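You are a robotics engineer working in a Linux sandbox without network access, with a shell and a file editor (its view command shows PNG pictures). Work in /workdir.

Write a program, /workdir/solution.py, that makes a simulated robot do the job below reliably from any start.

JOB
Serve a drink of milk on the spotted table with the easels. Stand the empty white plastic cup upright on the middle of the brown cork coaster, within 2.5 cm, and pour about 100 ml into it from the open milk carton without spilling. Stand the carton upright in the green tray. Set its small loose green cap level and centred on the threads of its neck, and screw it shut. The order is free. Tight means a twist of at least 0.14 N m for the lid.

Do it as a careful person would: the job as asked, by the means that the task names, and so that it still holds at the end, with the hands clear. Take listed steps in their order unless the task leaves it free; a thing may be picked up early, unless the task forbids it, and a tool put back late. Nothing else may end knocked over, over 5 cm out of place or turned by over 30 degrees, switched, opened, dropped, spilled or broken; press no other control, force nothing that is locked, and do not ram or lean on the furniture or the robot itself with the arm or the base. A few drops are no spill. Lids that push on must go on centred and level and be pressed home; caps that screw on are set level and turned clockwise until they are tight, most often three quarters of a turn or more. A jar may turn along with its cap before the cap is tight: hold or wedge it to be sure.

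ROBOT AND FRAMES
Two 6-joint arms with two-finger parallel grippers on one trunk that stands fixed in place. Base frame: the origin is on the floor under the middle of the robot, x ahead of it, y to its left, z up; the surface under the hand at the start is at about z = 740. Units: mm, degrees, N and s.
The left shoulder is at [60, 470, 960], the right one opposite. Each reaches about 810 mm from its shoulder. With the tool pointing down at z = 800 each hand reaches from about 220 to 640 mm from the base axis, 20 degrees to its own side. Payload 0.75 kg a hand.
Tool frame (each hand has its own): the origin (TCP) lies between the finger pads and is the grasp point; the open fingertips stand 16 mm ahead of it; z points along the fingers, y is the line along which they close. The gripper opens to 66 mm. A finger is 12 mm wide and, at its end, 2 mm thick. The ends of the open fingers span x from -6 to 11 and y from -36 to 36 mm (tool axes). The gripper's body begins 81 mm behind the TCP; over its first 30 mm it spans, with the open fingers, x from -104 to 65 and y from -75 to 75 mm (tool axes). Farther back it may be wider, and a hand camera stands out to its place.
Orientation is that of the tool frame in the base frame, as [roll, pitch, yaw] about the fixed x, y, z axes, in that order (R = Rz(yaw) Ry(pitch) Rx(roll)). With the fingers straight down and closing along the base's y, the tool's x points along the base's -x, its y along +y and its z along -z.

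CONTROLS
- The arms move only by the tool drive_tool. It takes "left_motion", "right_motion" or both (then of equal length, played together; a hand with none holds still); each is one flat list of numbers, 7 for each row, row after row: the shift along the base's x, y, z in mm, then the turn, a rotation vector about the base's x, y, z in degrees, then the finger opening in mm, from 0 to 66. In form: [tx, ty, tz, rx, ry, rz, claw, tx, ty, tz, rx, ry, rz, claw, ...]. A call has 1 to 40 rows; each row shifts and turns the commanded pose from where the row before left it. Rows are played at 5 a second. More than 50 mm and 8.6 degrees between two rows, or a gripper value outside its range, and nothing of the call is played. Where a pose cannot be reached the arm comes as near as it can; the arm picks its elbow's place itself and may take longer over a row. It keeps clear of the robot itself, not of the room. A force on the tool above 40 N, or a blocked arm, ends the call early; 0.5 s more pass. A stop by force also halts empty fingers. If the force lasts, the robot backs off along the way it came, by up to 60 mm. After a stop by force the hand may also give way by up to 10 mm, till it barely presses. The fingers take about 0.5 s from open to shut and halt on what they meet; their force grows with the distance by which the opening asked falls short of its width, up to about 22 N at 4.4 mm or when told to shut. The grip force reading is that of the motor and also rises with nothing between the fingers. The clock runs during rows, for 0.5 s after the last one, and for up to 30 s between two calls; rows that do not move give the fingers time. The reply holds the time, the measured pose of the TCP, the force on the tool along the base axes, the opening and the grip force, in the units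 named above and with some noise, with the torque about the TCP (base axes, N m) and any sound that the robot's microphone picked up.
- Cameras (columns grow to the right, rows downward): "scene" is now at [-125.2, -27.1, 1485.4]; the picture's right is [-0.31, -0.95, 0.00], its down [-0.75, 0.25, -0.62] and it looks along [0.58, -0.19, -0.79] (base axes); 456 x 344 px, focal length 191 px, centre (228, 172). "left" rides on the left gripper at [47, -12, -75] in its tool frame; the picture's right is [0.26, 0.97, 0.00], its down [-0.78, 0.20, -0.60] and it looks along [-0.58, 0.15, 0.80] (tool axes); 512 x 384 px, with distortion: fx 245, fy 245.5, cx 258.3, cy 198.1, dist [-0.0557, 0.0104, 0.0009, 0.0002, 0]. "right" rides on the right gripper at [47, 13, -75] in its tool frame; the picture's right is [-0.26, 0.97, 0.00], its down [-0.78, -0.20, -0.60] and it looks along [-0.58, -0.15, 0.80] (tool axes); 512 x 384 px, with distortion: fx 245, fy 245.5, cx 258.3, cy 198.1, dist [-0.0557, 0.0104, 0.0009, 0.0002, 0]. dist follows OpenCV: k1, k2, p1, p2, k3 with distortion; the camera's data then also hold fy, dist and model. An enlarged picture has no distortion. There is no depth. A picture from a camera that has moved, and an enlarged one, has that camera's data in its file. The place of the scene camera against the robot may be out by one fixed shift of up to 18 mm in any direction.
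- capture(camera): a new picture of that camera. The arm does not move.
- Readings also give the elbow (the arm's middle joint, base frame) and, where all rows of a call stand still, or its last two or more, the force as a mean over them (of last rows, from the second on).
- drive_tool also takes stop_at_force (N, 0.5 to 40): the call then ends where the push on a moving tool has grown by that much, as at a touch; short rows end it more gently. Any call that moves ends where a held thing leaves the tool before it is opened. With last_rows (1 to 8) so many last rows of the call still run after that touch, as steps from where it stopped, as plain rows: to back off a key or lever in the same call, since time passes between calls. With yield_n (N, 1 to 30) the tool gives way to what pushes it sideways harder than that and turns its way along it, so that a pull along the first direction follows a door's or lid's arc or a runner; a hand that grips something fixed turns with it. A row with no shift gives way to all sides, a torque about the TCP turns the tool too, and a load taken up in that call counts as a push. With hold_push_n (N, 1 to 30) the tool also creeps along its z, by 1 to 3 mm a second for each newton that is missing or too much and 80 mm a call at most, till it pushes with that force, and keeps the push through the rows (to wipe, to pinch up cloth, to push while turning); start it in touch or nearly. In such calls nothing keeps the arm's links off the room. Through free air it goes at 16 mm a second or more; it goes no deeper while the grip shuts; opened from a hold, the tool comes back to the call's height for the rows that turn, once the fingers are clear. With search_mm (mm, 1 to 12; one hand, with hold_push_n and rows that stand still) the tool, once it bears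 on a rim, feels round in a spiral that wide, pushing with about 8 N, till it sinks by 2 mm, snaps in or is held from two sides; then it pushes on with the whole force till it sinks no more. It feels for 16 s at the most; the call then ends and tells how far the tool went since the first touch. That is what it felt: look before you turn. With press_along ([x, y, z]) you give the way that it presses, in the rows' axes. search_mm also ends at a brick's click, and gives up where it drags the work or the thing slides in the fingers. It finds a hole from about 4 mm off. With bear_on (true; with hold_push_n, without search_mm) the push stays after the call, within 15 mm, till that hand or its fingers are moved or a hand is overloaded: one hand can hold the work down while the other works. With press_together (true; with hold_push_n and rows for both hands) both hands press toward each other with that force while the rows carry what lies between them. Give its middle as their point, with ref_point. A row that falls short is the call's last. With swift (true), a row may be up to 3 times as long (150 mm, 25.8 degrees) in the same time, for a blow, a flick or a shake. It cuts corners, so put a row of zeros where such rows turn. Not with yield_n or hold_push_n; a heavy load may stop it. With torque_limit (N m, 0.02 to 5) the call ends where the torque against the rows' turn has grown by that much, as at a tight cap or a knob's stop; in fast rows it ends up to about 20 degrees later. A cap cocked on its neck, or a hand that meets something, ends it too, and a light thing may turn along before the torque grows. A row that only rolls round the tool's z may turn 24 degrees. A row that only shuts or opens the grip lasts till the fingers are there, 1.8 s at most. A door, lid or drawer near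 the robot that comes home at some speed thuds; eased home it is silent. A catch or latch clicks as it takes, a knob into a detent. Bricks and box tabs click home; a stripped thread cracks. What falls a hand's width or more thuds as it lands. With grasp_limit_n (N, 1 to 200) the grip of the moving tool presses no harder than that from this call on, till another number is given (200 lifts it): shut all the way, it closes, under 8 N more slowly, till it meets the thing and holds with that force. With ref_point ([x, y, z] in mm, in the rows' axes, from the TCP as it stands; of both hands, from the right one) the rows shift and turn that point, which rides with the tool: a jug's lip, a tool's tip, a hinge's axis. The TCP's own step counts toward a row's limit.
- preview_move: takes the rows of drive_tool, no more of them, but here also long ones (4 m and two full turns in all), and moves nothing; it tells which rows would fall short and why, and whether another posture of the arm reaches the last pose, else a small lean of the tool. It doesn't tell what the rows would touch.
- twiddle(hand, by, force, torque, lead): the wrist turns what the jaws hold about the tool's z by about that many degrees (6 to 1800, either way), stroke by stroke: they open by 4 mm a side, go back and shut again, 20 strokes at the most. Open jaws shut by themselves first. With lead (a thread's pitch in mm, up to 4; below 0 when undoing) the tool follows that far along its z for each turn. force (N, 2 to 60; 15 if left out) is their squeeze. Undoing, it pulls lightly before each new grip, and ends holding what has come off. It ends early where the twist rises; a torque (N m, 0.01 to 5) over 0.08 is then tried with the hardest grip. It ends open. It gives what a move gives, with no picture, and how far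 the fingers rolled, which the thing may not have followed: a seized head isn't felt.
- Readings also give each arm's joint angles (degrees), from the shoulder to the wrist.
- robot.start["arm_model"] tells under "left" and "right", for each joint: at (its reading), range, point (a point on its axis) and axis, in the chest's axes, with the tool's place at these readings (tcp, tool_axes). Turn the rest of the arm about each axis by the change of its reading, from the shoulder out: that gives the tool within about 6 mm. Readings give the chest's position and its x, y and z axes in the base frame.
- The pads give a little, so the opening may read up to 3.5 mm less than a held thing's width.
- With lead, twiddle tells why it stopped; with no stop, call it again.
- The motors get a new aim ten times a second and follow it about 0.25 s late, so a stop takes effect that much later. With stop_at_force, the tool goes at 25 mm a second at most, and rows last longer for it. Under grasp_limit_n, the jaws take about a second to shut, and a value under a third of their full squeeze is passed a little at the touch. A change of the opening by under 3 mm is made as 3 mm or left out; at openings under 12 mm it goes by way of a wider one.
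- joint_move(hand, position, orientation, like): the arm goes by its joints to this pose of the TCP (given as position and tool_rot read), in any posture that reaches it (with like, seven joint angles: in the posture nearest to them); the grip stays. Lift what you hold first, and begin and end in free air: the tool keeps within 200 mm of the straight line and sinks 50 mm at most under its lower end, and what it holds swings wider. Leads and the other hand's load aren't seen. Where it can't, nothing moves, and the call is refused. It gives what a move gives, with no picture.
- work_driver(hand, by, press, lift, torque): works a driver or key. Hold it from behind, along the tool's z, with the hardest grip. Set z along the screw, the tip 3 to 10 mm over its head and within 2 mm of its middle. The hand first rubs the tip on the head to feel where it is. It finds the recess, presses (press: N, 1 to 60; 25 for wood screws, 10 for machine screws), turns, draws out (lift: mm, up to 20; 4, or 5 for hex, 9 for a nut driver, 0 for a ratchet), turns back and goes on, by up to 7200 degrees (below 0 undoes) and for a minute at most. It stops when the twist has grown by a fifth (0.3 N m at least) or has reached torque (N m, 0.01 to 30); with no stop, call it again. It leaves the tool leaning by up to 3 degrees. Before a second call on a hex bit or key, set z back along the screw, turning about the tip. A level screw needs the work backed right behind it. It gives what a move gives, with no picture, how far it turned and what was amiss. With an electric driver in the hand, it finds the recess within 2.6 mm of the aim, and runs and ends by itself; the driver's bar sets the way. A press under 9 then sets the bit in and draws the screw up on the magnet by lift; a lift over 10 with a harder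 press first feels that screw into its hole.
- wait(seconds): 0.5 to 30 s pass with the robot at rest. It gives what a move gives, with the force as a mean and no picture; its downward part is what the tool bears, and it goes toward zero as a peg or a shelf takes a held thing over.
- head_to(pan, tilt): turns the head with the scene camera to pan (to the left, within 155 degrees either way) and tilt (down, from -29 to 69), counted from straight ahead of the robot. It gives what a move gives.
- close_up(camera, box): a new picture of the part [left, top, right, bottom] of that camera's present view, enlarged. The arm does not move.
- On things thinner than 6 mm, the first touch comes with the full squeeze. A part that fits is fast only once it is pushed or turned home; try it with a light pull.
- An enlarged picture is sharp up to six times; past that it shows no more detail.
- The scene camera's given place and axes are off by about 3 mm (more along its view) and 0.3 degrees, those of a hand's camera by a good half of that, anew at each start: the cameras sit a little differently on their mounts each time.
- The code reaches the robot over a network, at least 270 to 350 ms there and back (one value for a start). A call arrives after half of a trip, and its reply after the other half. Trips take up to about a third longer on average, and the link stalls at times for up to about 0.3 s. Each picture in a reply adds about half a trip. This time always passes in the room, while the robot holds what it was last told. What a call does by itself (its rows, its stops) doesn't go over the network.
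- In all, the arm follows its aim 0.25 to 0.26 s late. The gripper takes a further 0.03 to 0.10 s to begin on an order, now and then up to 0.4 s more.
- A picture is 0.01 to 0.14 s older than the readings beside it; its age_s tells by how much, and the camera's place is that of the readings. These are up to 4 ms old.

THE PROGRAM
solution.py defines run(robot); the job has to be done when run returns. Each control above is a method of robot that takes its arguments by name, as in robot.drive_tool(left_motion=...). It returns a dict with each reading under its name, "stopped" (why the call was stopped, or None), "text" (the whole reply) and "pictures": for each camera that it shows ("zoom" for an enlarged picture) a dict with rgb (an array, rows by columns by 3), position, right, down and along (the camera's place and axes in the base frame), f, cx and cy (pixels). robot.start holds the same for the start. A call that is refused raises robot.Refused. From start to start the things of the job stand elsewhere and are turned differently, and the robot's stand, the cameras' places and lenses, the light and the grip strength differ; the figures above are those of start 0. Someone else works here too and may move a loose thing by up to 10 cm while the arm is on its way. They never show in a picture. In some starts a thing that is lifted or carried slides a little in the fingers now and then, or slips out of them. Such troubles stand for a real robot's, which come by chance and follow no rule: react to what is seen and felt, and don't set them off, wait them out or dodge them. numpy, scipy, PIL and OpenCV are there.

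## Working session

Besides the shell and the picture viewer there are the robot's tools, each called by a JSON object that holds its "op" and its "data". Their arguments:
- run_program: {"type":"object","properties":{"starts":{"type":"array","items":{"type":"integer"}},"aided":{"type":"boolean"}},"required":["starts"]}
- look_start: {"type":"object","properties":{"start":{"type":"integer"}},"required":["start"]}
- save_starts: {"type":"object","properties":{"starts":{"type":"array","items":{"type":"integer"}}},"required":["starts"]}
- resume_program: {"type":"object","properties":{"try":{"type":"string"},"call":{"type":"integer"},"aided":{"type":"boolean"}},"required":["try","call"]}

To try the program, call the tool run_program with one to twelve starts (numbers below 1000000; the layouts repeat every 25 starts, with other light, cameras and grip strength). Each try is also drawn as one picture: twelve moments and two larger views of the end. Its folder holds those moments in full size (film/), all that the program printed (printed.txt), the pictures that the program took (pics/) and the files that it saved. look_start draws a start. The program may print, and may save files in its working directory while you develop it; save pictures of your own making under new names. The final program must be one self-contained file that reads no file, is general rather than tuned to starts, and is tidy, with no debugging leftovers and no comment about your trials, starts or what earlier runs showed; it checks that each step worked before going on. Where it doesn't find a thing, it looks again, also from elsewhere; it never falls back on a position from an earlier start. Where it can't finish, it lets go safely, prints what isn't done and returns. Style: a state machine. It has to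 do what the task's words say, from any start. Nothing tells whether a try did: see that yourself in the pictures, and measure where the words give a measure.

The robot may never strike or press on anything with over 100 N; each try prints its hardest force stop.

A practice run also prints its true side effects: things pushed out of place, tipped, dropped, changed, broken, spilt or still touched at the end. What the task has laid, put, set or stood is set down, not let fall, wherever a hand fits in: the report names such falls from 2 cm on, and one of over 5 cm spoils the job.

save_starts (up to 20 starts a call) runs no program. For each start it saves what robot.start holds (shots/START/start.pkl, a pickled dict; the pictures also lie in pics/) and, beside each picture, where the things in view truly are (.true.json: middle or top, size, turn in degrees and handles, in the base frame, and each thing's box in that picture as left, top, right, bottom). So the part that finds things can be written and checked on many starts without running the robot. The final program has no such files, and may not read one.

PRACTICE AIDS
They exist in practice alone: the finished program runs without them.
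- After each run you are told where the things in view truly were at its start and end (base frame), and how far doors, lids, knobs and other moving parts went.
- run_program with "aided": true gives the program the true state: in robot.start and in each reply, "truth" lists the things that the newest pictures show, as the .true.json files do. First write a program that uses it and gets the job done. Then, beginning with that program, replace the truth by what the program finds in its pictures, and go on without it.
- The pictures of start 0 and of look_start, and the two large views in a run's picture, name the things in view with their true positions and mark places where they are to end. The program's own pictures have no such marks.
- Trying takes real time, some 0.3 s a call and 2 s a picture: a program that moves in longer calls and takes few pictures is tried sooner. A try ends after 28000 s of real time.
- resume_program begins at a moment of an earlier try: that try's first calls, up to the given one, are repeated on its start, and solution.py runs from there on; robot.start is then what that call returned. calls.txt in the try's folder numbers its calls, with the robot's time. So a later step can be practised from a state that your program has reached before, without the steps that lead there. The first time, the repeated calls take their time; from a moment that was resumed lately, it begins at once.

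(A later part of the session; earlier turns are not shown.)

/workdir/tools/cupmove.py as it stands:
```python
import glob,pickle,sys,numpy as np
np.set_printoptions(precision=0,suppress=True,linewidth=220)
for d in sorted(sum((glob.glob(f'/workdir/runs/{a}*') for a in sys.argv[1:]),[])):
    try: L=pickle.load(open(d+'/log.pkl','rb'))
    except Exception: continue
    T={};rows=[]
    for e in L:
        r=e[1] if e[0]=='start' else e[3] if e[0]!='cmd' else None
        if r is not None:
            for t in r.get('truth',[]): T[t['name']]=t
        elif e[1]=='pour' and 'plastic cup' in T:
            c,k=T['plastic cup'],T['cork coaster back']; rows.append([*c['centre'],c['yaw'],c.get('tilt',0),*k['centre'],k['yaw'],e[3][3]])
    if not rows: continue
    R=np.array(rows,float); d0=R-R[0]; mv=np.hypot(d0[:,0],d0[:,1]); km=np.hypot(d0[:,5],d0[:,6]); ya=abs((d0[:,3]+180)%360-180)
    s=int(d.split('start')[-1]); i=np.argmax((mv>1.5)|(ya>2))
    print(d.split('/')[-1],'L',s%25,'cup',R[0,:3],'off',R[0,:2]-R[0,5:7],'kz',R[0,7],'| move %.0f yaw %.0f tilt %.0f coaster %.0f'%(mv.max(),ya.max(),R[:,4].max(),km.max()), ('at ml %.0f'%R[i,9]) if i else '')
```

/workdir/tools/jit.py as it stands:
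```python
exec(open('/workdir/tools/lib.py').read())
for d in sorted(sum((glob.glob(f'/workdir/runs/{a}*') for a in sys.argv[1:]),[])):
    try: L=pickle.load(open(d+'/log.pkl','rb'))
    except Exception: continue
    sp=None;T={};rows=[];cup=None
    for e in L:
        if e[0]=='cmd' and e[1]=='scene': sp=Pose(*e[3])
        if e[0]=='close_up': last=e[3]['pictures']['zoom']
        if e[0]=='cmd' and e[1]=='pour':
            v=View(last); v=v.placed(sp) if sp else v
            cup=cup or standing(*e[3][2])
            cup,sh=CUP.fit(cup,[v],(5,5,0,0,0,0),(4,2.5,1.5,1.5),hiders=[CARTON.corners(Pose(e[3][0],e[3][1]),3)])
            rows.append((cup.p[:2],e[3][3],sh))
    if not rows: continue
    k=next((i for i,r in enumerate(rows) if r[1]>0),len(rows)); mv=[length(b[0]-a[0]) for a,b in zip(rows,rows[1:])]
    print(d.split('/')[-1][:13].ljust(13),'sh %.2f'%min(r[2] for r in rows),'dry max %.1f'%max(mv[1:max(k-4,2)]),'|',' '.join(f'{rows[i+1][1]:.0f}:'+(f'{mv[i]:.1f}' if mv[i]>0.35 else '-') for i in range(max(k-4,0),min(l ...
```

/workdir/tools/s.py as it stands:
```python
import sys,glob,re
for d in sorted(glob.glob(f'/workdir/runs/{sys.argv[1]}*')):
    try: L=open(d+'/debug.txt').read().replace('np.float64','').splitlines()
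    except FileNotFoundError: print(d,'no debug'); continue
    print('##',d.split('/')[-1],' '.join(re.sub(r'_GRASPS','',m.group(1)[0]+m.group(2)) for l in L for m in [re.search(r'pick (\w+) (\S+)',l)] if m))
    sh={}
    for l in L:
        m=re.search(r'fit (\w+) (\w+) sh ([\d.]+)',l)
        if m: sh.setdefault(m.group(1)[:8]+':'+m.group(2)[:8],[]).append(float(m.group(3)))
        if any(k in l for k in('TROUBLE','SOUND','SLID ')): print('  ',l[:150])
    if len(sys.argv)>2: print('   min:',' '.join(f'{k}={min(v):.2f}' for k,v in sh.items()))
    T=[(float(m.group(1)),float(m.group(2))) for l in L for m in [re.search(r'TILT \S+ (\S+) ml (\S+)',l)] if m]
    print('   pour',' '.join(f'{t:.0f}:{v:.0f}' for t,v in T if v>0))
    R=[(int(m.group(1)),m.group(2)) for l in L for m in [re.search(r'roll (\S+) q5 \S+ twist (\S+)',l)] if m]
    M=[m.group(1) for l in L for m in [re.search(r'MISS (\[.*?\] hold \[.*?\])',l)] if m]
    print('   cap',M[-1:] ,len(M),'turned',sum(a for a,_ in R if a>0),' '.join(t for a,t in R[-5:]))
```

{"op": "run_program", "data": {"starts": [136,137,140,145,135,126,148,161,160,154,163,159], "aided": true}}

```text
start 136: the program ran to its end; ended at 528 s after 296 calls; force stops 0; side effects: none; picture: runs/047_start136/film.png
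truly, at the start (base frame, mm): plastic cup middle [542.0, -144.0, 782.0], turned 52.0 degrees; cork coaster back middle [410.0, -270.0, 742.0], turned 180.0 degrees; long life milk carton middle [303.0, -174.0, 842.0], turned 8.0 degrees; finished tray top [390.0, 40.0, 744.0], turned -90.0 degrees; finished work tray middle [390.0, 40.0, 752.0], turned -90.0 degrees; lid middle [350.0, 170.0, 745.0], turned 180.0 degrees; coloured pencil middle [328.0, -349.0, 744.0], turned -160.0 degrees; pencil sketch middle [455.0, -225.0, 740.0], its own corners [[446.0, -44.0, 740.0], [281.0, -173.0, 740.0], [464.0, -407.0, 741.0], [629.0, -278.0, 740.0]], 100% lying open; flower painting middle [590.0, 228.0, 885.0], turned -90.0 degrees; near table easel board middle [623.0, 178.0, 909.0], turned to 56.2 degrees (shut 20.0, open 80.0); blank canvas middle [603.0, -582.0, 952.0], turned -90.0 degrees; far table easel board middle [593.0, -572.0, 909.0], turned to 56.2 degrees (shut 20.0, open 80.0)
truly, at the end (base frame, mm): plastic cup middle [406.0, -272.0, 786.0], turned 59.0 degrees; cork coaster back middle [408.0, -271.0, 742.0], turned 180.0 degrees; long life milk carton middle [357.0, 61.0, 845.0], turned -104.0 degrees; blank canvas middle [603.0, -582.0, 952.0], turned -90.0 degrees; lid middle [357.0, 61.0, 945.0], turned -148.0 degrees; far table easel board middle [593.0, -572.0, 909.0], turned to 56.2 degrees (shut 20.0, open 80.0); pencil sketch middle [415.0, -685.0, 740.0], its own corners [[515.0, -585.0, 740.0], [305.0, -596.0, 740.0], [315.0, -785.0, 740.0], [524.0, -775.0, 740.0]], 100% lying open; coloured pencil middle [328.0, -349.0, 744.0], turned -160.0 degrees
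truly, parts that move: near table easel board turns from 20 (shut) to 80 (open) degrees: 56.2 at the start, 56.2 to 56.2 on the way, 56.2 at the end; far table easel board turns from 20 (shut) to 80 (open) degrees: 56.2 at the start, 56.2 to 56.2 on the way, 56.2 at the end; near table easel stay turns from -45 (shut) to 60 (open) degrees: 0.2 at the start, 0.2 to 0.2 on the way, 0.2 at the end; far table easel stay turns from -45 (shut) to 60 (open) degrees: 0.2 at the start, 0.2 to 0.2 on the way, 0.2 at the end
pour h90 s75 m25
Done: 94 ml served, carton shut and in the tray.
calls 296 t 524.5 cpu 48

start 137: the program ran to its end; ended at 652 s after 354 calls; force stops 0; side effects: none; picture: runs/047_start137/film.png
truly, at the start (base frame, mm): plastic cup middle [596.0, -101.0, 782.0], turned -69.0 degrees; cork coaster back middle [428.0, -88.0, 742.0], turned -8.0 degrees; long life milk carton middle [508.0, 23.0, 842.0], turned -98.0 degrees; finished tray top [440.0, 190.0, 744.0], turned -90.0 degrees; finished work tray middle [440.0, 190.0, 752.0], turned -90.0 degrees; lid middle [400.0, 320.0, 745.0], turned 180.0 degrees; paint palette middle [450.0, -800.0, 745.0], turned -168.0 degrees; pencil sketch middle [465.0, -535.0, 740.0], its own corners [[565.0, -435.0, 740.0], [355.0, -446.0, 740.0], [365.0, -636.0, 740.0], [575.0, -625.0, 740.0]], 100% lying open; near table easel board middle [673.0, 328.0, 909.0], turned to 56.2 degrees (shut 20.0, open 80.0); pencil sketch middle [505.0, -75.0, 740.0], its own corners [[496.0, 106.0, 740.0], [331.0, -23.0, 740.0], [514.0, -257.0, 741.0], [679.0, -128.0, 740.0]], 100% lying open; flower painting middle [640.0, 378.0, 885.0], turned -90.0 degrees; blank canvas middle [653.0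, -432.0, 952.0], turned -90.0 degrees; far table easel board middle [643.0, -422.0, 909.0], turned to 56.2 degrees (shut 20.0, open 80.0)
truly, at the end (base frame, mm): plastic cup middle [430.0, -90.0, 786.0], turned -36.0 degrees; cork coaster back middle [430.0, -90.0, 742.0], turned -7.0 degrees; long life milk carton middle [407.0, 178.0, 845.0], turned -107.0 degrees; lid middle [407.0, 178.0, 945.0], turned -158.0 degrees; pencil sketch middle [465.0, -535.0, 740.0], its own corners [[565.0, -435.0, 740.0], [355.0, -446.0, 740.0], [365.0, -636.0, 740.0], [575.0, -625.0, 740.0]], 100% lying open
truly, parts that move: near table easel board turns from 20 (shut) to 80 (open) degrees: 56.2 at the start, 56.2 to 56.2 on the way, 56.2 at the end; far table easel board turns from 20 (shut) to 80 (open) degrees: 56.2 at the start, 56.2 to 56.2 on the way, 56.2 at the end; near table easel stay turns from -45 (shut) to 60 (open) degrees: 0.2 at the start, 0.2 to 0.2 on the way, 0.2 at the end; far table easel stay turns from -45 (shut) to 60 (open) degrees: 0.2 at the start, 0.2 to 0.2 on the way, 0.2 at the end
stage_carton: the carton is not in front of the hand
pour h100 s90 m21
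stand_carton: the arm can't follow that way
Done: 97 ml served, carton shut and in the tray.
calls 354 t 648.8 cpu 134

start 140: the program ran to its end; ended at 735 s after 417 calls; force stops 0; side effects: none; picture: runs/047_start140/film.png
truly, at the start (base frame, mm): plastic cup middle [620.0, -177.0, 782.0], turned 68.0 degrees; cork coaster back middle [515.0, -148.0, 742.0], turned 164.0 degrees; long life milk carton middle [574.0, -33.0, 842.0], turned 142.0 degrees; finished tray top [508.0, 149.0, 744.0], turned 88.0 degrees; finished work tray middle [508.0, 149.0, 752.0], turned 88.0 degrees; lid middle [450.0, 270.0, 745.0], turned 180.0 degrees; paint palette middle [500.0, -850.0, 745.0], turned -168.0 degrees; pencil sketch middle [515.0, -585.0, 740.0], its own corners [[615.0, -485.0, 740.0], [405.0, -496.0, 740.0], [415.0, -686.0, 740.0], [625.0, -675.0, 740.0]], 100% lying open; flower painting middle [690.0, 328.0, 885.0], turned -90.0 degrees; near table easel board middle [723.0, 278.0, 909.0], turned to 56.2 degrees (shut 20.0, open 80.0)
truly, at the end (base frame, mm): plastic cup middle [517.0, -151.0, 786.0], turned 74.0 degrees; cork coaster back middle [513.0, -150.0, 742.0], turned 164.0 degrees; long life milk carton middle [478.0, 148.0, 845.0], turned 60.0 degrees; lid middle [478.0, 148.0, 945.0], turned -178.0 degrees; pencil sketch middle [515.0, -585.0, 740.0], its own corners [[615.0, -485.0, 740.0], [405.0, -496.0, 740.0], [415.0, -686.0, 740.0], [625.0, -675.0, 740.0]], 100% lying open
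truly, parts that move: near table easel board turns from 20 (shut) to 80 (open) degrees: 56.2 at the start, 56.2 to 56.2 on the way, 56.2 at the end; far table easel board turns from 20 (shut) to 80 (open) degrees: 56.2 at the start, 56.2 to 56.2 on the way, 56.2 at the end; far table easel stay turns from -45 (shut) to 60 (open) degrees: 0.2 at the start, 0.2 to 0.2 on the way, 0.2 at the end; near table easel stay turns from -45 (shut) to 60 (open) degrees: 0.2 at the start, 0.2 to 0.2 on the way, 0.2 at the end
pour h90 s90 m25
Done: 98 ml served, carton shut and in the tray.
calls 417 t 732.4 cpu 105

start 145: the program ran to its end; ended at 508 s after 298 calls; force stops 0; side effects: none; picture: runs/047_start145/film.png
truly, at the start (base frame, mm): plastic cup middle [511.0, -161.0, 782.0], turned -5.0 degrees; cork coaster back middle [444.0, -270.0, 742.0], turned -177.0 degrees; long life milk carton middle [394.0, -112.0, 842.0], turned 140.0 degrees; finished tray top [340.0, 40.0, 744.0], turned -90.0 degrees; blank canvas middle [553.0, -582.0, 952.0], turned -90.0 degrees; far table easel board middle [543.0, -572.0, 909.0], turned to 56.2 degrees (shut 20.0, open 80.0); finished work tray middle [340.0, 40.0, 752.0], turned -90.0 degrees; coloured pencil middle [278.0, -349.0, 744.0], turned -160.0 degrees; pencil sketch middle [405.0, -225.0, 740.0], its own corners [[396.0, -44.0, 740.0], [231.0, -173.0, 740.0], [414.0, -407.0, 741.0], [579.0, -278.0, 740.0]], 100% lying open; lid middle [300.0, 170.0, 745.0], turned 180.0 degrees; near table easel board middle [573.0, 178.0, 909.0], turned to 56.2 degrees (shut 20.0, open 80.0); flower painting middle [540.0, 228.0, 885.0], turned -90.0 degrees; far table easel middle [622.0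, -572.0, 760.0], turned 180.0 degrees; near table easel stay middle [591.0, 178.0, 800.0], turned to 0.2 degrees (shut -45.0, open 60.0); pencil sketch middle [365.0, -685.0, 740.0], its own corners [[465.0, -585.0, 740.0], [255.0, -596.0, 740.0], [265.0, -785.0, 740.0], [474.0, -775.0, 740.0]], 100% lying open
truly, at the end (base frame, mm): plastic cup middle [440.0, -268.0, 786.0], turned -46.0 degrees; cork coaster back middle [441.0, -270.0, 742.0], turned -175.0 degrees; long life milk carton middle [325.0, 25.0, 845.0], turned -106.0 degrees; blank canvas middle [553.0, -582.0, 952.0], turned -90.0 degrees; far table easel board middle [543.0, -572.0, 909.0], turned to 56.2 degrees (shut 20.0, open 80.0); pencil sketch middle [365.0, -685.0, 740.0], its own corners [[465.0, -585.0, 740.0], [255.0, -596.0, 740.0], [265.0, -785.0, 740.0], [474.0, -775.0, 740.0]], 100% lying open; lid middle [325.0, 25.0, 945.0], turned -153.0 degrees; flower painting middle [540.0, 228.0, 885.0], turned -90.0 degrees; coloured pencil middle [278.0, -349.0, 744.0], turned -160.0 degrees; near table easel board middle [573.0, 178.0, 909.0], turned to 56.2 degrees (shut 20.0, open 80.0)
truly, parts that move: far table easel board turns from 20 (shut) to 80 (open) degrees: 56.2 at the start, 56.2 to 56.2 on the way, 56.2 at the end; near table easel board turns from 20 (shut) to 80 (open) degrees: 56.2 at the start, 56.2 to 56.2 on the way, 56.2 at the end; near table easel stay turns from -45 (shut) to 60 (open) degrees: 0.2 at the start, 0.2 to 0.2 on the way, 0.2 at the end; far table easel stay turns from -45 (shut) to 60 (open) degrees: 0.2 at the start, 0.2 to 0.2 on the way, 0.2 at the end
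pour h70 s90 m9
Done: 107 ml served, carton shut and in the tray.
calls 298 t 505.2 cpu 97

start 135: the program ran to its end; ended at 648 s after 382 calls; force stops 0; side effects: none; picture: runs/047_start135/film.png
truly, at the start (base frame, mm): plastic cup middle [537.0, -93.0, 782.0], turned -178.0 degrees; cork coaster back middle [388.0, -150.0, 742.0], turned 1.0 degrees; long life milk carton middle [323.0, -31.0, 842.0], turned -81.0 degrees; finished tray top [340.0, 140.0, 744.0], turned -90.0 degrees; finished work tray middle [340.0, 140.0, 752.0], turned -90.0 degrees; near table easel board middle [573.0, 278.0, 909.0], turned to 56.2 degrees (shut 20.0, open 80.0); coloured pencil middle [278.0, -249.0, 744.0], turned -160.0 degrees; pencil sketch middle [405.0, -125.0, 740.0], its own corners [[396.0, 56.0, 740.0], [231.0, -73.0, 740.0], [414.0, -307.0, 741.0], [579.0, -178.0, 740.0]], 100% lying open; flower painting middle [540.0, 328.0, 885.0], turned -90.0 degrees; lid middle [300.0, 270.0, 745.0], turned 180.0 degrees; blank canvas middle [553.0, -482.0, 952.0], turned -90.0 degrees; far table easel board middle [543.0, -472.0, 909.0], turned to 56.2 degrees (shut 20.0, open 80.0)
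truly, at the end (base frame, mm): plastic cup middle [384.0, -144.0, 786.0], turned -144.0 degrees; cork coaster back middle [390.0, -151.0, 742.0], turned 3.0 degrees; long life milk carton middle [339.0, 125.0, 845.0], turned -91.0 degrees; lid middle [339.0, 125.0, 945.0], turned -153.0 degrees; blank canvas middle [553.0, -482.0, 952.0], turned -90.0 degrees; far table easel board middle [543.0, -472.0, 909.0], turned to 56.2 degrees (shut 20.0, open 80.0); pencil sketch middle [365.0, -585.0, 740.0], its own corners [[465.0, -485.0, 740.0], [255.0, -496.0, 740.0], [265.0, -685.0, 740.0], [475.0, -675.0, 740.0]], 100% lying open; flower painting middle [540.0, 328.0, 885.0], turned -90.0 degrees; near table easel board middle [573.0, 278.0, 909.0], turned to 56.2 degrees (shut 20.0, open 80.0); finished work tray middle [340.0, 139.0, 752.0], turned -90.0 degrees
truly, parts that move: near table easel board turns from 20 (shut) to 80 (open) degrees: 56.2 at the start, 56.2 to 56.2 on the way, 56.2 at the end; far table easel board turns from 20 (shut) to 80 (open) degrees: 56.2 at the start, 56.2 to 56.2 on the way, 56.2 at the end; far table easel stay turns from -45 (shut) to 60 (open) degrees: 0.2 at the start, 0.2 to 0.2 on the way, 0.2 at the end; near table easel stay turns from -45 (shut) to 60 (open) degrees: 0.2 at the start, 0.2 to 0.2 on the way, 0.2 at the end
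pour h180 s60 m14
Done: 98 ml served, carton shut and in the tray.
calls 382 t 644.8 cpu 69

start 126: the program ran to its end; ended at 435 s after 265 calls; force stops 0; side effects: none; picture: runs/047_start126/film.png
truly, at the start (base frame, mm): plastic cup middle [508.0, -62.0, 782.0], turned -14.0 degrees; cork coaster back middle [399.0, -140.0, 742.0], turned -123.0 degrees; long life milk carton middle [326.0, -18.0, 842.0], turned -125.0 degrees; finished tray top [390.0, 140.0, 744.0], turned -90.0 degrees; coloured pencil middle [328.0, -249.0, 744.0], turned -160.0 degrees; pencil sketch middle [455.0, -125.0, 740.0], its own corners [[446.0, 57.0, 740.0], [281.0, -73.0, 740.0], [464.0, -307.0, 741.0], [629.0, -177.0, 740.0]], 100% lying open; finished work tray middle [390.0, 140.0, 752.0], turned -90.0 degrees; lid middle [350.0, 270.0, 745.0], turned -180.0 degrees; near table easel board middle [623.0, 278.0, 909.0], turned to 56.2 degrees (shut 20.0, open 80.0); flower painting middle [589.0, 328.0, 885.0], turned -90.0 degrees
truly, at the end (base frame, mm): plastic cup middle [405.0, -140.0, 786.0], turned -7.0 degrees; cork coaster back middle [399.0, -142.0, 742.0], turned -121.0 degrees; long life milk carton middle [394.0, 136.0, 845.0], turned -104.0 degrees; finished tray top [390.0, 140.0, 744.0], turned -90.0 degrees; lid middle [394.0, 136.0, 945.0], turned -148.0 degrees; blank canvas middle [603.0, -482.0, 952.0], turned -90.0 degrees; pencil sketch middle [415.0, -585.0, 740.0], its own corners [[515.0, -485.0, 740.0], [305.0, -496.0, 740.0], [315.0, -685.0, 740.0], [525.0, -674.0, 740.0]], 100% lying open; far table easel board middle [593.0, -472.0, 909.0], turned to 56.2 degrees (shut 20.0, open 80.0); flower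 painting middle [589.0, 328.0, 885.0], turned -90.0 degrees; near table easel board middle [623.0, 278.0, 909.0], turned to 56.2 degrees (shut 20.0, open 80.0)
truly, parts that move: near table easel board turns from 20 (shut) to 80 (open) degrees: 56.2 at the start, 56.2 to 56.2 on the way, 56.2 at the end; far table easel board turns from 20 (shut) to 80 (open) degrees: 56.2 at the start, 56.2 to 56.2 on the way, 56.2 at the end
pour h250 s-90 m14
Done: 105 ml served, carton shut and in the tray.
calls 265 t 432.1 cpu 61

start 148: the program ran to its end; ended at 422 s after 249 calls; force stops 0; side effects: none; picture: runs/047_start148/film.png
truly, at the start (base frame, mm): plastic cup middle [548.0, -175.0, 782.0], turned 19.0 degrees; cork coaster back middle [354.0, -143.0, 742.0], turned 96.0 degrees; long life milk carton middle [515.0, -13.0, 842.0], turned 12.0 degrees; finished tray top [390.0, 140.0, 744.0], turned -90.0 degrees; finished work tray middle [390.0, 140.0, 752.0], turned -90.0 degrees; lid middle [350.0, 270.0, 745.0], turned 180.0 degrees; coloured pencil middle [328.0, -249.0, 744.0], turned -160.0 degrees; pencil sketch middle [455.0, -125.0, 740.0], its own corners [[446.0, 56.0, 740.0], [281.0, -73.0, 740.0], [464.0, -307.0, 741.0], [629.0, -178.0, 740.0]], 100% lying open; near table easel board middle [623.0, 278.0, 909.0], turned to 56.2 degrees (shut 20.0, open 80.0); flower painting middle [590.0, 328.0, 885.0], turned -90.0 degrees
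truly, at the end (base frame, mm): plastic cup middle [353.0, -146.0, 786.0], turned 33.0 degrees; cork coaster back middle [355.0, -143.0, 742.0], turned 97.0 degrees; long life milk carton middle [358.0, 128.0, 845.0], turned 90.0 degrees; lid middle [358.0, 128.0, 945.0], turned -148.0 degrees; pencil sketch middle [415.0, -585.0, 740.0], its own corners [[515.0, -485.0, 740.0], [305.0, -496.0, 740.0], [315.0, -685.0, 740.0], [525.0, -675.0, 740.0]], 100% lying open; blank canvas middle [603.0, -482.0, 952.0], turned -90.0 degrees; far table easel board middle [593.0, -472.0, 909.0], turned to 56.2 degrees (shut 20.0, open 80.0); flower painting middle [590.0, 328.0, 885.0], turned -90.0 degrees
truly, parts that move: near table easel board turns from 20 (shut) to 80 (open) degrees: 56.2 at the start, 56.2 to 56.2 on the way, 56.2 at the end; far table easel board turns from 20 (shut) to 80 (open) degrees: 56.2 at the start, 56.2 to 56.2 on the way, 56.2 at the end; far table easel stay turns from -45 (shut) to 60 (open) degrees: 0.2 at the start, 0.2 to 0.2 on the way, 0.2 at the end; near table easel stay turns from -45 (shut) to 60 (open) degrees: 0.2 at the start, 0.2 to 0.2 on the way, 0.2 at the end
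pour h110 s75 m23
Done: 101 ml served, carton shut and in the tray.
calls 249 t 419.6 cpu 84

start 161: the program ran to its end; ended at 523 s after 300 calls; force stops 0; side effects: none; picture: runs/047_start161/film.png
truly, at the start (base frame, mm): plastic cup middle [542.0, -144.0, 782.0], turned 52.0 degrees; cork coaster back middle [410.0, -270.0, 742.0], turned 180.0 degrees; long life milk carton middle [303.0, -174.0, 842.0], turned 8.0 degrees; finished tray top [390.0, 40.0, 744.0], turned -90.0 degrees; coloured pencil middle [328.0, -349.0, 744.0], turned -160.0 degrees; finished work tray middle [390.0, 40.0, 752.0], turned -90.0 degrees; pencil sketch middle [455.0, -225.0, 740.0], its own corners [[446.0, -44.0, 740.0], [281.0, -173.0, 740.0], [464.0, -407.0, 741.0], [629.0, -278.0, 740.0]], 100% lying open; blank canvas middle [603.0, -582.0, 952.0], turned -90.0 degrees; far table easel board middle [593.0, -572.0, 909.0], turned to 56.2 degrees (shut 20.0, open 80.0); lid middle [350.0, 170.0, 745.0], turned 180.0 degrees; near table easel board middle [623.0, 178.0, 909.0], turned to 56.2 degrees (shut 20.0, open 80.0); flower painting middle [590.0, 228.0, 885.0], turned -90.0 degrees
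truly, at the end (base frame, mm): plastic cup middle [407.0, -269.0, 786.0], turned 55.0 degrees; cork coaster back middle [412.0, -267.0, 742.0], turned 179.0 degrees; long life milk carton middle [357.0, 56.0, 845.0], turned -106.0 degrees; blank canvas middle [603.0, -582.0, 952.0], turned -90.0 degrees; lid middle [357.0, 56.0, 945.0], turned -153.0 degrees; far table easel board middle [593.0, -572.0, 909.0], turned to 56.2 degrees (shut 20.0, open 80.0); pencil sketch middle [415.0, -685.0, 740.0], its own corners [[515.0, -585.0, 740.0], [305.0, -596.0, 740.0], [315.0, -785.0, 740.0], [524.0, -775.0, 740.0]], 100% lying open; coloured pencil middle [328.0, -349.0, 744.0], turned -160.0 degrees; flower painting middle [590.0, 228.0, 885.0], turned -90.0 degrees
truly, parts that move: far table easel board turns from 20 (shut) to 80 (open) degrees: 56.2 at the start, 56.2 to 56.2 on the way, 56.2 at the end; near table easel board turns from 20 (shut) to 80 (open) degrees: 56.2 at the start, 56.2 to 56.2 on the way, 56.2 at the end; near table easel stay turns from -45 (shut) to 60 (open) degrees: 0.2 at the start, 0.2 to 0.2 on the way, 0.2 at the end; far table easel stay turns from -45 (shut) to 60 (open) degrees: 0.2 at the start, 0.2 to 0.2 on the way, 0.2 at the end
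pour h90 s75 m25
Done: 101 ml served, carton shut and in the tray.
calls 300 t 519.6 cpu 48

start 160: the program ran to its end; ended at 501 s after 299 calls; force stops 0; side effects: none; picture: runs/047_start160/film.png
truly, at the start (base frame, mm): plastic cup middle [537.0, -93.0, 782.0], turned -178.0 degrees; cork coaster back middle [388.0, -150.0, 742.0], turned 1.0 degrees; long life milk carton middle [323.0, -31.0, 842.0], turned -81.0 degrees; finished tray top [340.0, 140.0, 744.0], turned -90.0 degrees; pencil sketch middle [405.0, -125.0, 740.0], its own corners [[396.0, 57.0, 740.0], [231.0, -73.0, 740.0], [414.0, -307.0, 741.0], [579.0, -177.0, 740.0]], 100% lying open; coloured pencil middle [278.0, -249.0, 744.0], turned -160.0 degrees; finished work tray middle [340.0, 140.0, 752.0], turned -90.0 degrees; lid middle [300.0, 270.0, 745.0], turned -180.0 degrees; near table easel board middle [573.0, 278.0, 909.0], turned to 56.2 degrees (shut 20.0, open 80.0); flower painting middle [539.0, 328.0, 885.0], turned -90.0 degrees; far table easel board middle [543.0, -472.0, 909.0], turned to 56.2 degrees (shut 20.0, open 80.0); blank canvas middle [554.0, -482.0, 952.0], turned -90.0 degrees
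truly, at the end (base frame, mm): plastic cup middle [391.0, -149.0, 786.0], turned -176.0 degrees; cork coaster back middle [388.0, -150.0, 742.0], turned 2.0 degrees; long life milk carton middle [327.0, 127.0, 845.0], turned -106.0 degrees; lid middle [327.0, 127.0, 945.0], turned -150.0 degrees; blank canvas middle [553.0, -482.0, 952.0], turned -90.0 degrees; far table easel board middle [543.0, -472.0, 909.0], turned to 56.2 degrees (shut 20.0, open 80.0); pencil sketch middle [365.0, -585.0, 740.0], its own corners [[465.0, -485.0, 740.0], [255.0, -496.0, 740.0], [265.0, -685.0, 740.0], [475.0, -674.0, 740.0]], 100% lying open; flower painting middle [539.0, 328.0, 885.0], turned -90.0 degrees; near table easel board middle [573.0, 278.0, 909.0], turned to 56.2 degrees (shut 20.0, open 80.0); finished work tray middle [340.0, 140.0, 752.0], turned -90.0 degrees
truly, parts that move: near table easel board turns from 20 (shut) to 80 (open) degrees: 56.2 at the start, 56.2 to 56.2 on the way, 56.2 at the end; far table easel board turns from 20 (shut) to 80 (open) degrees: 56.2 at the start, 56.2 to 56.2 on the way, 56.2 at the end; far table easel stay turns from -45 (shut) to 60 (open) degrees: 0.2 at the start, 0.2 to 0.2 on the way, 0.2 at the end; near table easel stay turns from -45 (shut) to 60 (open) degrees: 0.2 at the start, 0.2 to 0.2 on the way, 0.2 at the end
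pour h90 s75 m20
Done: 101 ml served, carton shut and in the tray.
calls 299 t 498.7 cpu 68

start 154: the program ran to its end; ended at 492 s after 295 calls; force stops 0; side effects: none; picture: runs/047_start154/film.png
truly, at the start (base frame, mm): plastic cup middle [526.0, -126.0, 782.0], turned -43.0 degrees; cork coaster back middle [415.0, -107.0, 742.0], turned -88.0 degrees; long life milk carton middle [384.0, 17.0, 842.0], turned 65.0 degrees; finished tray top [390.0, 190.0, 744.0], turned -90.0 degrees; finished work tray middle [390.0, 190.0, 752.0], turned -90.0 degrees; lid middle [350.0, 320.0, 745.0], turned 180.0 degrees; coloured pencil middle [328.0, -199.0, 744.0], turned -160.0 degrees; near table easel board middle [623.0, 328.0, 909.0], turned to 56.2 degrees (shut 20.0, open 80.0); flower painting middle [590.0, 378.0, 885.0], turned -90.0 degrees; pencil sketch middle [455.0, -75.0, 740.0], its own corners [[446.0, 106.0, 740.0], [281.0, -23.0, 740.0], [464.0, -257.0, 741.0], [629.0, -128.0, 740.0]], 100% lying open
truly, at the end (base frame, mm): plastic cup middle [409.0, -105.0, 786.0], turned -6.0 degrees; cork coaster back middle [414.0, -107.0, 742.0], turned -88.0 degrees; long life milk carton middle [359.0, 182.0, 845.0], turned 74.0 degrees; lid middle [359.0, 182.0, 945.0], turned -155.0 degrees; pencil sketch middle [415.0, -535.0, 740.0], its own corners [[515.0, -435.0, 740.0], [305.0, -446.0, 740.0], [315.0, -635.0, 740.0], [525.0, -625.0, 740.0]], 100% lying open; blank canvas middle [603.0, -432.0, 952.0], turned -90.0 degrees; far table easel board middle [593.0, -422.0, 909.0], turned to 56.2 degrees (shut 20.0, open 80.0); flower painting middle [590.0, 378.0, 885.0], turned -90.0 degrees; finished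 work tray middle [390.0, 189.0, 752.0], turned -90.0 degrees; near table easel board middle [623.0, 328.0, 909.0], turned to 56.2 degrees (shut 20.0, open 80.0); paint palette middle [400.0, -800.0, 745.0], turned -168.0 degrees
truly, parts that move: near table easel board turns from 20 (shut) to 80 (open) degrees: 56.2 at the start, 56.2 to 56.2 on the way, 56.2 at the end; far table easel board turns from 20 (shut) to 80 (open) degrees: 56.2 at the start, 56.2 to 56.2 on the way, 56.2 at the end; far table easel stay turns from -45 (shut) to 60 (open) degrees: 0.2 at the start, 0.2 to 0.2 on the way, 0.2 at the end; near table easel stay turns from -45 (shut) to 60 (open) degrees: 0.2 at the start, 0.2 to 0.2 on the way, 0.2 at the end
pour h100 s75 m18
Done: 89 ml served, carton shut and in the tray.
calls 295 t 489.3 cpu 57

start 163: the program ran to its end; ended at 666 s after 451 calls; force stops 0; side effects: none; picture: runs/047_start163/film.png
truly, at the start (base frame, mm): plastic cup middle [573.0, -285.0, 782.0], turned 32.0 degrees; cork coaster back middle [316.0, -196.0, 742.0], turned 25.0 degrees; long life milk carton middle [487.0, -122.0, 842.0], turned 107.0 degrees; finished tray top [340.0, 40.0, 744.0], turned -90.0 degrees; finished work tray middle [340.0, 40.0, 752.0], turned -90.0 degrees; blank canvas middle [554.0, -582.0, 952.0], turned -90.0 degrees; lid middle [300.0, 170.0, 745.0], turned -180.0 degrees; far table easel board middle [543.0, -572.0, 909.0], turned to 56.2 degrees (shut 20.0, open 80.0); near table easel board middle [573.0, 178.0, 909.0], turned to 56.2 degrees (shut 20.0, open 80.0); pencil sketch middle [405.0, -225.0, 740.0], its own corners [[396.0, -43.0, 740.0], [231.0, -173.0, 740.0], [414.0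, -407.0, 741.0], [579.0, -277.0, 740.0]], 100% lying open; coloured pencil middle [278.0, -349.0, 744.0], turned -160.0 degrees; flower painting middle [539.0, 228.0, 885.0], turned -90.0 degrees
truly, at the end (base frame, mm): plastic cup middle [318.0, -203.0, 786.0], turned 3.0 degrees; cork coaster back middle [316.0, -195.0, 742.0], turned 25.0 degrees; long life milk carton middle [306.0, 44.0, 845.0], turned 60.0 degrees; blank canvas middle [553.0, -582.0, 952.0], turned -90.0 degrees; far table easel board middle [543.0, -572.0, 909.0], turned to 56.2 degrees (shut 20.0, open 80.0); pencil sketch middle [365.0, -685.0, 740.0], its own corners [[465.0, -585.0, 740.0], [255.0, -596.0, 740.0], [265.0, -785.0, 740.0], [475.0, -774.0, 740.0]], 100% lying open; coloured pencil middle [278.0, -349.0, 744.0], turned -160.0 degrees; lid middle [306.0, 44.0, 945.0], turned -151.0 degrees; flower painting middle [539.0, 228.0, 885.0], turned -90.0 degrees
truly, parts that move: far table easel board turns from 20 (shut) to 80 (open) degrees: 56.2 at the start, 56.2 to 56.2 on the way, 56.2 at the end; near table easel board turns from 20 (shut) to 80 (open) degrees: 56.2 at the start, 56.2 to 56.2 on the way, 56.2 at the end; far table easel stay turns from -45 (shut) to 60 (open) degrees: 0.2 at the start, 0.2 to 0.2 on the way, 0.2 at the end; near table easel stay turns from -45 (shut) to 60 (open) degrees: 0.2 at the start, 0.2 to 0.2 on the way, 0.2 at the end
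pour: the cup has left its place
pour: the cup has left its place
pour h190 s90 m22
Done: 95 ml served, carton shut and in the tray.
calls 451 t 663.4 cpu 66

start 159: the program ran to its end; ended at 529 s after 304 calls; force stops 0; side effects: none; picture: runs/047_start159/film.png
truly, at the start (base frame, mm): plastic cup middle [598.0, -145.0, 782.0], turned -171.0 degrees; cork coaster back middle [446.0, -158.0, 742.0], turned 1.0 degrees; long life milk carton middle [355.0, -45.0, 842.0], turned -123.0 degrees; finished tray top [440.0, 140.0, 744.0], turned -90.0 degrees; finished work tray middle [440.0, 140.0, 752.0], turned -90.0 degrees; paint palette middle [450.0, -850.0, 745.0], turned -168.0 degrees; lid middle [400.0, 270.0, 745.0], turned -180.0 degrees; pencil sketch middle [465.0, -585.0, 740.0], its own corners [[565.0, -485.0, 740.0], [355.0, -496.0, 740.0], [365.0, -685.0, 740.0], [575.0, -674.0, 740.0]], 100% lying open; near table easel board middle [673.0, 278.0, 909.0], turned to 56.2 degrees (shut 20.0, open 80.0); flower painting middle [639.0, 328.0, 885.0], turned -90.0 degrees; pencil sketch middle [505.0, -125.0, 740.0], its own corners [[496.0, 57.0, 740.0], [331.0, -73.0, 740.0], [514.0, -307.0, 741.0], [679.0, -177.0, 740.0]], 100% lying open; blank canvas middle [654.0, -482.0, 952.0], turned -90.0 degrees; far table easel board middle [643.0, -472.0, 909.0], turned to 56.2 degrees (shut 20.0, open 80.0)
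truly, at the end (base frame, mm): plastic cup middle [441.0, -162.0, 786.0], turned -138.0 degrees; cork coaster back middle [448.0, -161.0, 742.0], turned 2.0 degrees; long life milk carton middle [408.0, 126.0, 845.0], turned -105.0 degrees; lid middle [408.0, 126.0, 945.0], turned -154.0 degrees; pencil sketch middle [465.0, -585.0, 740.0], its own corners [[565.0, -485.0, 740.0], [355.0, -496.0, 740.0], [365.0, -685.0, 740.0], [575.0, -674.0, 740.0]], 100% lying open; blank canvas middle [654.0, -482.0, 952.0], turned -90.0 degrees; far table easel board middle [643.0, -472.0, 909.0], turned to 56.2 degrees (shut 20.0, open 80.0)
truly, parts that move: near table easel board turns from 20 (shut) to 80 (open) degrees: 56.2 at the start, 56.2 to 56.2 on the way, 56.2 at the end; far table easel board turns from 20 (shut) to 80 (open) degrees: 56.2 at the start, 56.2 to 56.2 on the way, 56.2 at the end; far table easel stay turns from -45 (shut) to 60 (open) degrees: 0.2 at the start, 0.2 to 0.2 on the way, 0.2 at the end; near table easel stay turns from -45 (shut) to 60 (open) degrees: 0.2 at the start, 0.2 to 0.2 on the way, 0.2 at the end
pour h90 s90 m25
Done: 98 ml served, carton shut and in the tray.
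calls 304 t 525.7 cpu 59
```

```bash
cd /workdir; python tools/s.py 047 | cut -c1-260; python tools/cupmove.py 047 | cut -c1-150; python tools/jit.py 047 | cut -c1-200
```

```text
## 047_start126 rEMPTY_CUP[0] rSIDE[1] lCAP[0]
   [64 142]   LOAD carton slide 9.4 SLID tilt 1 [318.3 -22.2 878. ] ([326.0, -19.0, 880.0], -125.0, 0)
   [67 150]   LOAD carton slide 9.4 SLID tilt 66 [436.  -39.3 887.5] ([441.0, -38.0, 887.0], 159.0, 66)
   [205 316]   LOAD carton slide 9.4 SLID tilt 65 [433.9 -46.  882.9] ([441.0, -44.0, 884.0], 159.0, 65)
   [208 325]   LOAD carton slide 9.2 SLID tilt 3 [387.2 116.7 920.8] ([393.0, 125.0, 924.0], -104.0, 2)
   pour 95:25 96:34 96:46 97:62 97:73 97:81 97:88 97:95 84:105 83:105
   cap ['[-0.   0.4  4.8] hold [-0.5  0.3 18.1]'] 3 turned 265 -0.05 0.1 0.2 0.24 0.33
## 047_start135 lTOP[0] rEMPTY_CUP[4] rSIDE[2] lCAP[0] rSIDE[1]
   [312 517]   LOAD carton slide 8.8 SLID tilt 1 [353.  118.4 885.8] ([341.0, 126.0, 889.0], -90.0, 0)
   pour 98:20 98:27 98:32 99:43 100:54 100:63 100:74 100:67 101:80 101:84 102:95 102:99 88:98 88:98
   cap ['[-0.4  0.4  3.5] hold [ 2.2  0.2 16.7]'] 6 turned 271 0.04 0.06 0.08 0.22 0.26
## 047_start136 rTOP[0] rEMPTY_CUP[4] rSIDE[0] lCAP[0]
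   [101 217]   LOAD carton slide 10.3 SLID tilt 0 [363.8  25.2 904. ] ([353.0, 24.0, 906.0], -105.0, 1)
   [229 388]   LOAD cap slide 6.4 SLID tilt 1 [ 380.7  239.5 1017.7] ([372.0, 238.0, 1019.0], 116.0, 0)
   [237 407]   LOAD carton slide 11.4 SLID tilt 1 [363.6  61.  941.7] ([354.0, 58.0, 944.0], -104.0, 4)
   [245 420]   LOAD cap slide 6.4 SLID tilt 0 [ 380.4  240.3 1018.3] ([371.0, 238.0, 1020.0], 116.0, 0)
   [247 425]   LOAD cap slide 8.8 SLID tilt 0 [364.6  53.1 971.5] ([355.0, 51.0, 973.0], 116.0, 1)
   pour 95:46 96:48 96:60 96:70 96:81 97:88 97:97 83:93 83:94
   cap ['[0.1 0.7 3.5] hold [ 1.4 -0.1 24.3]'] 3 turned 266 0.07 0.2 -0.03 0.24 0.3
## 047_start137 rTOP[7] rTOP[7] rEMPTY_CUP[2] rSIDE[1] lCAP[0]
   [27 75] !! TROUBLE the carton is not in front of the hand
   [117 296]   LOAD carton slide 11.3 SLID tilt 1 [384.8  38.3 938.1] ([369.0, 42.0, 941.0], -135.0, 0)
   [271 495] !! TROUBLE the arm can't follow that way
   [276 502]   LOAD cap slide 2.2 SLID tilt 1 [ 433.3  387.1 1016.6] ([420.0, 391.0, 1018.0], 115.0, 1)
   [282 508]   LOAD cap slide 2.2 SLID tilt 0 [ 433.5  387.1 1017.4] ([420.0, 391.0, 1019.0], 115.0, 1)
   [284 510]   LOAD cap slide 2.2 SLID tilt 0 [ 435.   388.1 1021.5] ([422.0, 392.0, 1023.0], 115.0, 1)
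   [300 543]   LOAD cap slide 2.2 SLID tilt 0 [ 434.9  387.7 1022.5] ([422.0, 392.0, 1024.0], 115.0, 0)
   [302 548]   LOAD cap slide 2.2 SLID tilt 0 [417.8 164.2 974.5] ([405.0, 168.0, 977.0], 115.0, 0)
   pour 98:32 98:47 99:56 99:67 99:73 100:80 100:89 101:95 86:88 86:97
   cap ['[-0.3  0.3  5. ] hold [ 1.2  0.1 17.4]'] 3 turned 271 0.14 0.13 0.1 0.33 0.49
## 047_start140 lSIDE[1] rEMPTY_CUP[0] rTOP[5] rSIDE[0] lCAP[0] rSIDE[1]
   [34 89]   LOAD carton slide 12.4 SLID tilt 0 [464.4   2.  849.7] ([475.0, 5.0, 852.0], 142.0, 0)
   pour 96:43 97:53 97:54 98:70 98:84 98:91 98:99 84:97 85:98
   cap ['[ 0.  -0.   4.9] hold [ 0.5 -0.  17. ]'] 9 turned 271 0.04 0.08 0.15 0.25 0.35
## 047_start145 rTOP[1] rEMPTY_CUP[4] rSIDE[0] lCAP[0]
   [13 7] !! TROUBLE the arm does not reach there
   [237 393]   LOAD cap slide 2.4 SLID tilt 1 [ 324.2  249.8 1020.8] ([323.0, 239.0, 1023.0], 116.0, 1)
   [252 417]   LOAD cap slide 2.4 SLID tilt 1 [ 324.1  249.3 1021.8] ([322.0, 238.0, 1024.0], 116.0, 1)
   pour 96:51 96:55 97:69 97:79 98:88 98:98 83:108 84:108
   cap ['[-0.6  0.6  5.5] hold [-1.2  0.1 19.1]'] 3 turned 271 0.08 -0.05 0.13 0.26 0.34
## 047_start148 rEMPTY_CUP[5] rSIDE[1] lCAP[0]
   pour 94:20 95:34 95:37 96:53 96:58 96:67 96:72 97:81 97:94 98:101 83:99 84:101
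   cap ['[-0.2  0.4  5. ] hold [ 0.6 -0.  16.9]'] 3 turned 266 0.09 0.1 0.21 0.24 0.34
## 047_start154 lTOP[4] rEMPTY_CUP[0] rSIDE[0] lCAP[0]
   pour 95:23 96:21 97:43 97:44 97:52 98:74 98:82 99:93 84:91 84:89
   cap ['[-0.2  0.4  5.5] hold [ 1.   0.3 18.4]'] 3 turned 278 0.06 0.17 0.2 0.26 0.5
## 047_start159 rTOP[1] rEMPTY_CUP[0] rSIDE[0] lCAP[0]
   [237 395]   LOAD cap slide 3.3 SLID tilt 0 [ 425.1  333.  1019.7] ([422.0, 338.0, 1022.0], 115.0, 0)
   [241 401]   LOAD carton slide 10.5 SLID tilt 66 [ 452.3 -270.6  918.1] ([449.0, -264.0, 919.0], -180.0, 65)
   [245 414]   LOAD carton slide 8.5 SLID tilt 1 [409.3 118.2 952.3] ([408.0, 124.0, 951.0], -105.0, 1)
   [253 427]   LOAD cap slide 3.3 SLID tilt 0 [ 425.   332.5 1020. ] ([422.0, 338.0, 1022.0], 115.0, 0)
   [255 433]   LOAD cap slide 3.3 SLID tilt 0 [410.3 120.  972.8] ([407.0, 125.0, 975.0], 115.0, 0)
   pour 96:34 96:42 97:42 97:53 97:63 98:70 98:78 99:89 99:99 85:98 85:98
   cap ['[-0.3  0.8  4.9] hold [-0.5 -0.1 18.6]'] 3 turned 271 0.02 0.03 0.15 0.27 0.32
## 047_start160 lTOP[0] rEMPTY_CUP[0] rSIDE[0] lCAP[0]
   pour 95:19 95:32 96:46 96:60 96:61 96:63 96:76 97:82 97:79 98:101 84:102 84:101
   cap ['[-0.1  0.6  4.7] hold [ 0.1  0.1 16.2]'] 3 turned 270 -0.05 0.04 0.13 0.27 0.3
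## 047_start161 rTOP[0] rEMPTY_CUP[4] rSIDE[0] lCAP[0]
   [102 216]   LOAD carton slide 11.2 SLID tilt 0 [360.2  33.1 905.8] ([353.0, 24.0, 906.0], -105.0, 1)
   [105 224]   LOAD carton slide 8.7 SLID tilt 65 [ 412.3 -373.6  898.7] ([403.0, -381.0, 901.0], -174.0, 65)
   [239 395]   LOAD carton slide 8.7 SLID tilt 65 [ 414.  -368.   929.2] ([405.0, -376.0, 931.0], -173.0, 65)
   pour 96:51 96:56 97:68 97:73 98:79 98:90 98:98 84:98 84:101
   cap ['[-0.2  0.8  4.5] hold [ 0.8 -0.1 16.9]'] 3 turned 271 -0.02 0.06 0.18 0.28 0.29
## 047_start163 rTOP[4] rEMPTY_CUP[2] rSIDE[1] lCAP[0]
   [195 311] !! TROUBLE the cup has left its place
   [313 430] !! TROUBLE the cup has left its place
   [365 513]   LOAD cap slide 2.2 SLID tilt 0 [ 327.3  235.7 1021.1] ([324.0, 241.0, 1022.0], 116.0, 1)
   [380 538]   LOAD cap slide 2.2 SLID tilt 0 [ 326.7  235.4 1021.4] ([323.0, 241.0, 1023.0], 115.0, 1)
   [382 543]   LOAD cap slide 2.2 SLID tilt 0 [308.5  34.4 974.3] ([305.0, 40.0, 976.0], 115.0, 0)
   pour 96:10 96:20 96:30 97:42 66:50 78:53 78:53 78:53 79:53 80:51 81:54 82:52 82:52 83:50 84:50 84:53 85:50 86:50 87:52 87:52 89:53 89:53 90:51 90:50 92:51 92:53 93:52 94:53 94:53 95:54 96:53 97:59 97:66 98:72 99:84 99:93 98:102 66:97 77:102 63:101 64:95
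   cap ['[-0.1  0.2  5.6] hold [-1.1  0.1 19.1]'] 6 turned 269 0.05 -0.06 0.14 0.28 0.3
047_start126 L 1 cup [ 404. -140.  786.] off [6. 2.] kz 742.0 | move 2 yaw 1 tilt 0 coaster 2 at ml 46
047_start135 L 10 cup [ 379. -145.  786.] off [-7.  7.] kz 742.0 | move 5 yaw 1 tilt 0 coaster 4 at ml 20
047_start136 L 11 cup [ 407. -271.  786.] off [-2. -1.] kz 742.0 | move 1 yaw 1 tilt 0 coaster 1 
047_start137 L 12 cup [430. -89. 786.] off [0. 0.] kz 742.0 | move 1 yaw 1 tilt 0 coaster 1 
047_start140 L 15 cup [ 518. -149.  786.] off [5. 0.] kz 742.0 | move 2 yaw 0 tilt 0 coaster 1 at ml 0
047_start145 L 20 cup [ 442. -271.  786.] off [0. 0.] kz 742.0 | move 4 yaw 1 tilt 0 coaster 2 at ml 0
047_start148 L 23 cup [ 352. -147.  786.] off [-2. -4.] kz 742.0 | move 1 yaw 0 tilt 0 coaster 1 
047_start154 L 4 cup [ 411. -106.  786.] off [-4.  1.] kz 742.0 | move 2 yaw 1 tilt 0 coaster 2 at ml 21
047_start159 L 9 cup [ 448. -159.  786.] off [3. 1.] kz 742.0 | move 8 yaw 3 tilt 0 coaster 3 at ml 53
047_start160 L 10 cup [ 391. -148.  786.] off [4. 1.] kz 742.0 | move 1 yaw 0 tilt 0 coaster 1 
047_start161 L 11 cup [ 406. -271.  786.] off [-4. -2.] kz 742.0 | move 2 yaw 1 tilt 0 coaster 3 at ml 0
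047_start163 L 13 cup [ 318. -195.  786.] off [3. 1.] kz 742.0 | move 15 yaw 36 tilt 0 coaster 2 at ml 50
047_start126  sh 0.43 dry max 0.1 | 0:- 0:- 0:0.4 25:1.9 33:- 46:0.4 62:- 73:- 81:- 88:- 95:- 105:- 105:-
047_start135  sh 0.83 dry max 0.1 | 0:- 0:- 0:- 20:2.0 27:0.6 32:0.5 43:1.3 54:- 63:- 74:- 67:- 80:- 84:- 95:- 99:-
047_start136  sh 0.88 dry max 0.1 | 0:- 0:0.8 0:- 46:- 48:0.6 60:- 70:0.4 81:- 88:- 97:- 93:- 94:-
047_start137  sh 0.71 dry max 0.3 | 0:- 0:1.0 0:2.4 32:- 0:- 47:0.6 57:- 67:- 73:- 80:- 89:- 95:- 88:- 97:-
047_start140  sh 0.88 dry max 0.0 | 0:- 0:- 0:1.8 43:- 0:- 53:0.6 54:- 70:- 84:- 91:- 99:- 97:- 98:-
047_start145  sh 0.65 dry max 0.2 | 0:2.8 0:- 0:0.7 51:0.4 55:1.2 69:- 79:- 88:- 98:- 107:- 107:-
047_start148  sh 0.78 dry max 0.1 | 0:- 0:- 0:- 20:1.0 34:- 37:0.5 53:0.5 58:0.4 67:- 72:- 81:- 94:- 101:- 99:- 101:-
047_start154  sh 0.79 dry max 0.1 | 0:- 0:- 0:- 23:1.0 0:1.4 21:- 43:- 44:0.5 52:- 74:0.4 83:- 93:- 91:- 89:-
047_start159  sh 0.77 dry max 0.1 | 0:- 0:- 0:- 34:0.8 42:- 42:0.4 53:6.5 63:- 70:- 78:- 89:- 99:- 98:- 98:-
047_start160  sh 0.81 dry max 0.0 | 0:- 0:- 0:- 19:0.8 32:0.4 46:- 60:- 61:- 63:- 76:- 83:- 79:- 101:- 102:- 101:-
047_start161  sh 0.93 dry max 0.1 | 0:- 0:2.0 0:0.8 51:0.6 57:0.6 68:- 73:- 79:- 90:- 98:- 98:- 101:-
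047_start163  sh 0.27 dry max 0.1 | 0:- 0:- 0:- 10:- 20:0.4 31:- 42:0.9 50:2.2 53:1.8 53:1.5 53:0.4 53:0.7 51:1.1 54:- 52:1.1
```

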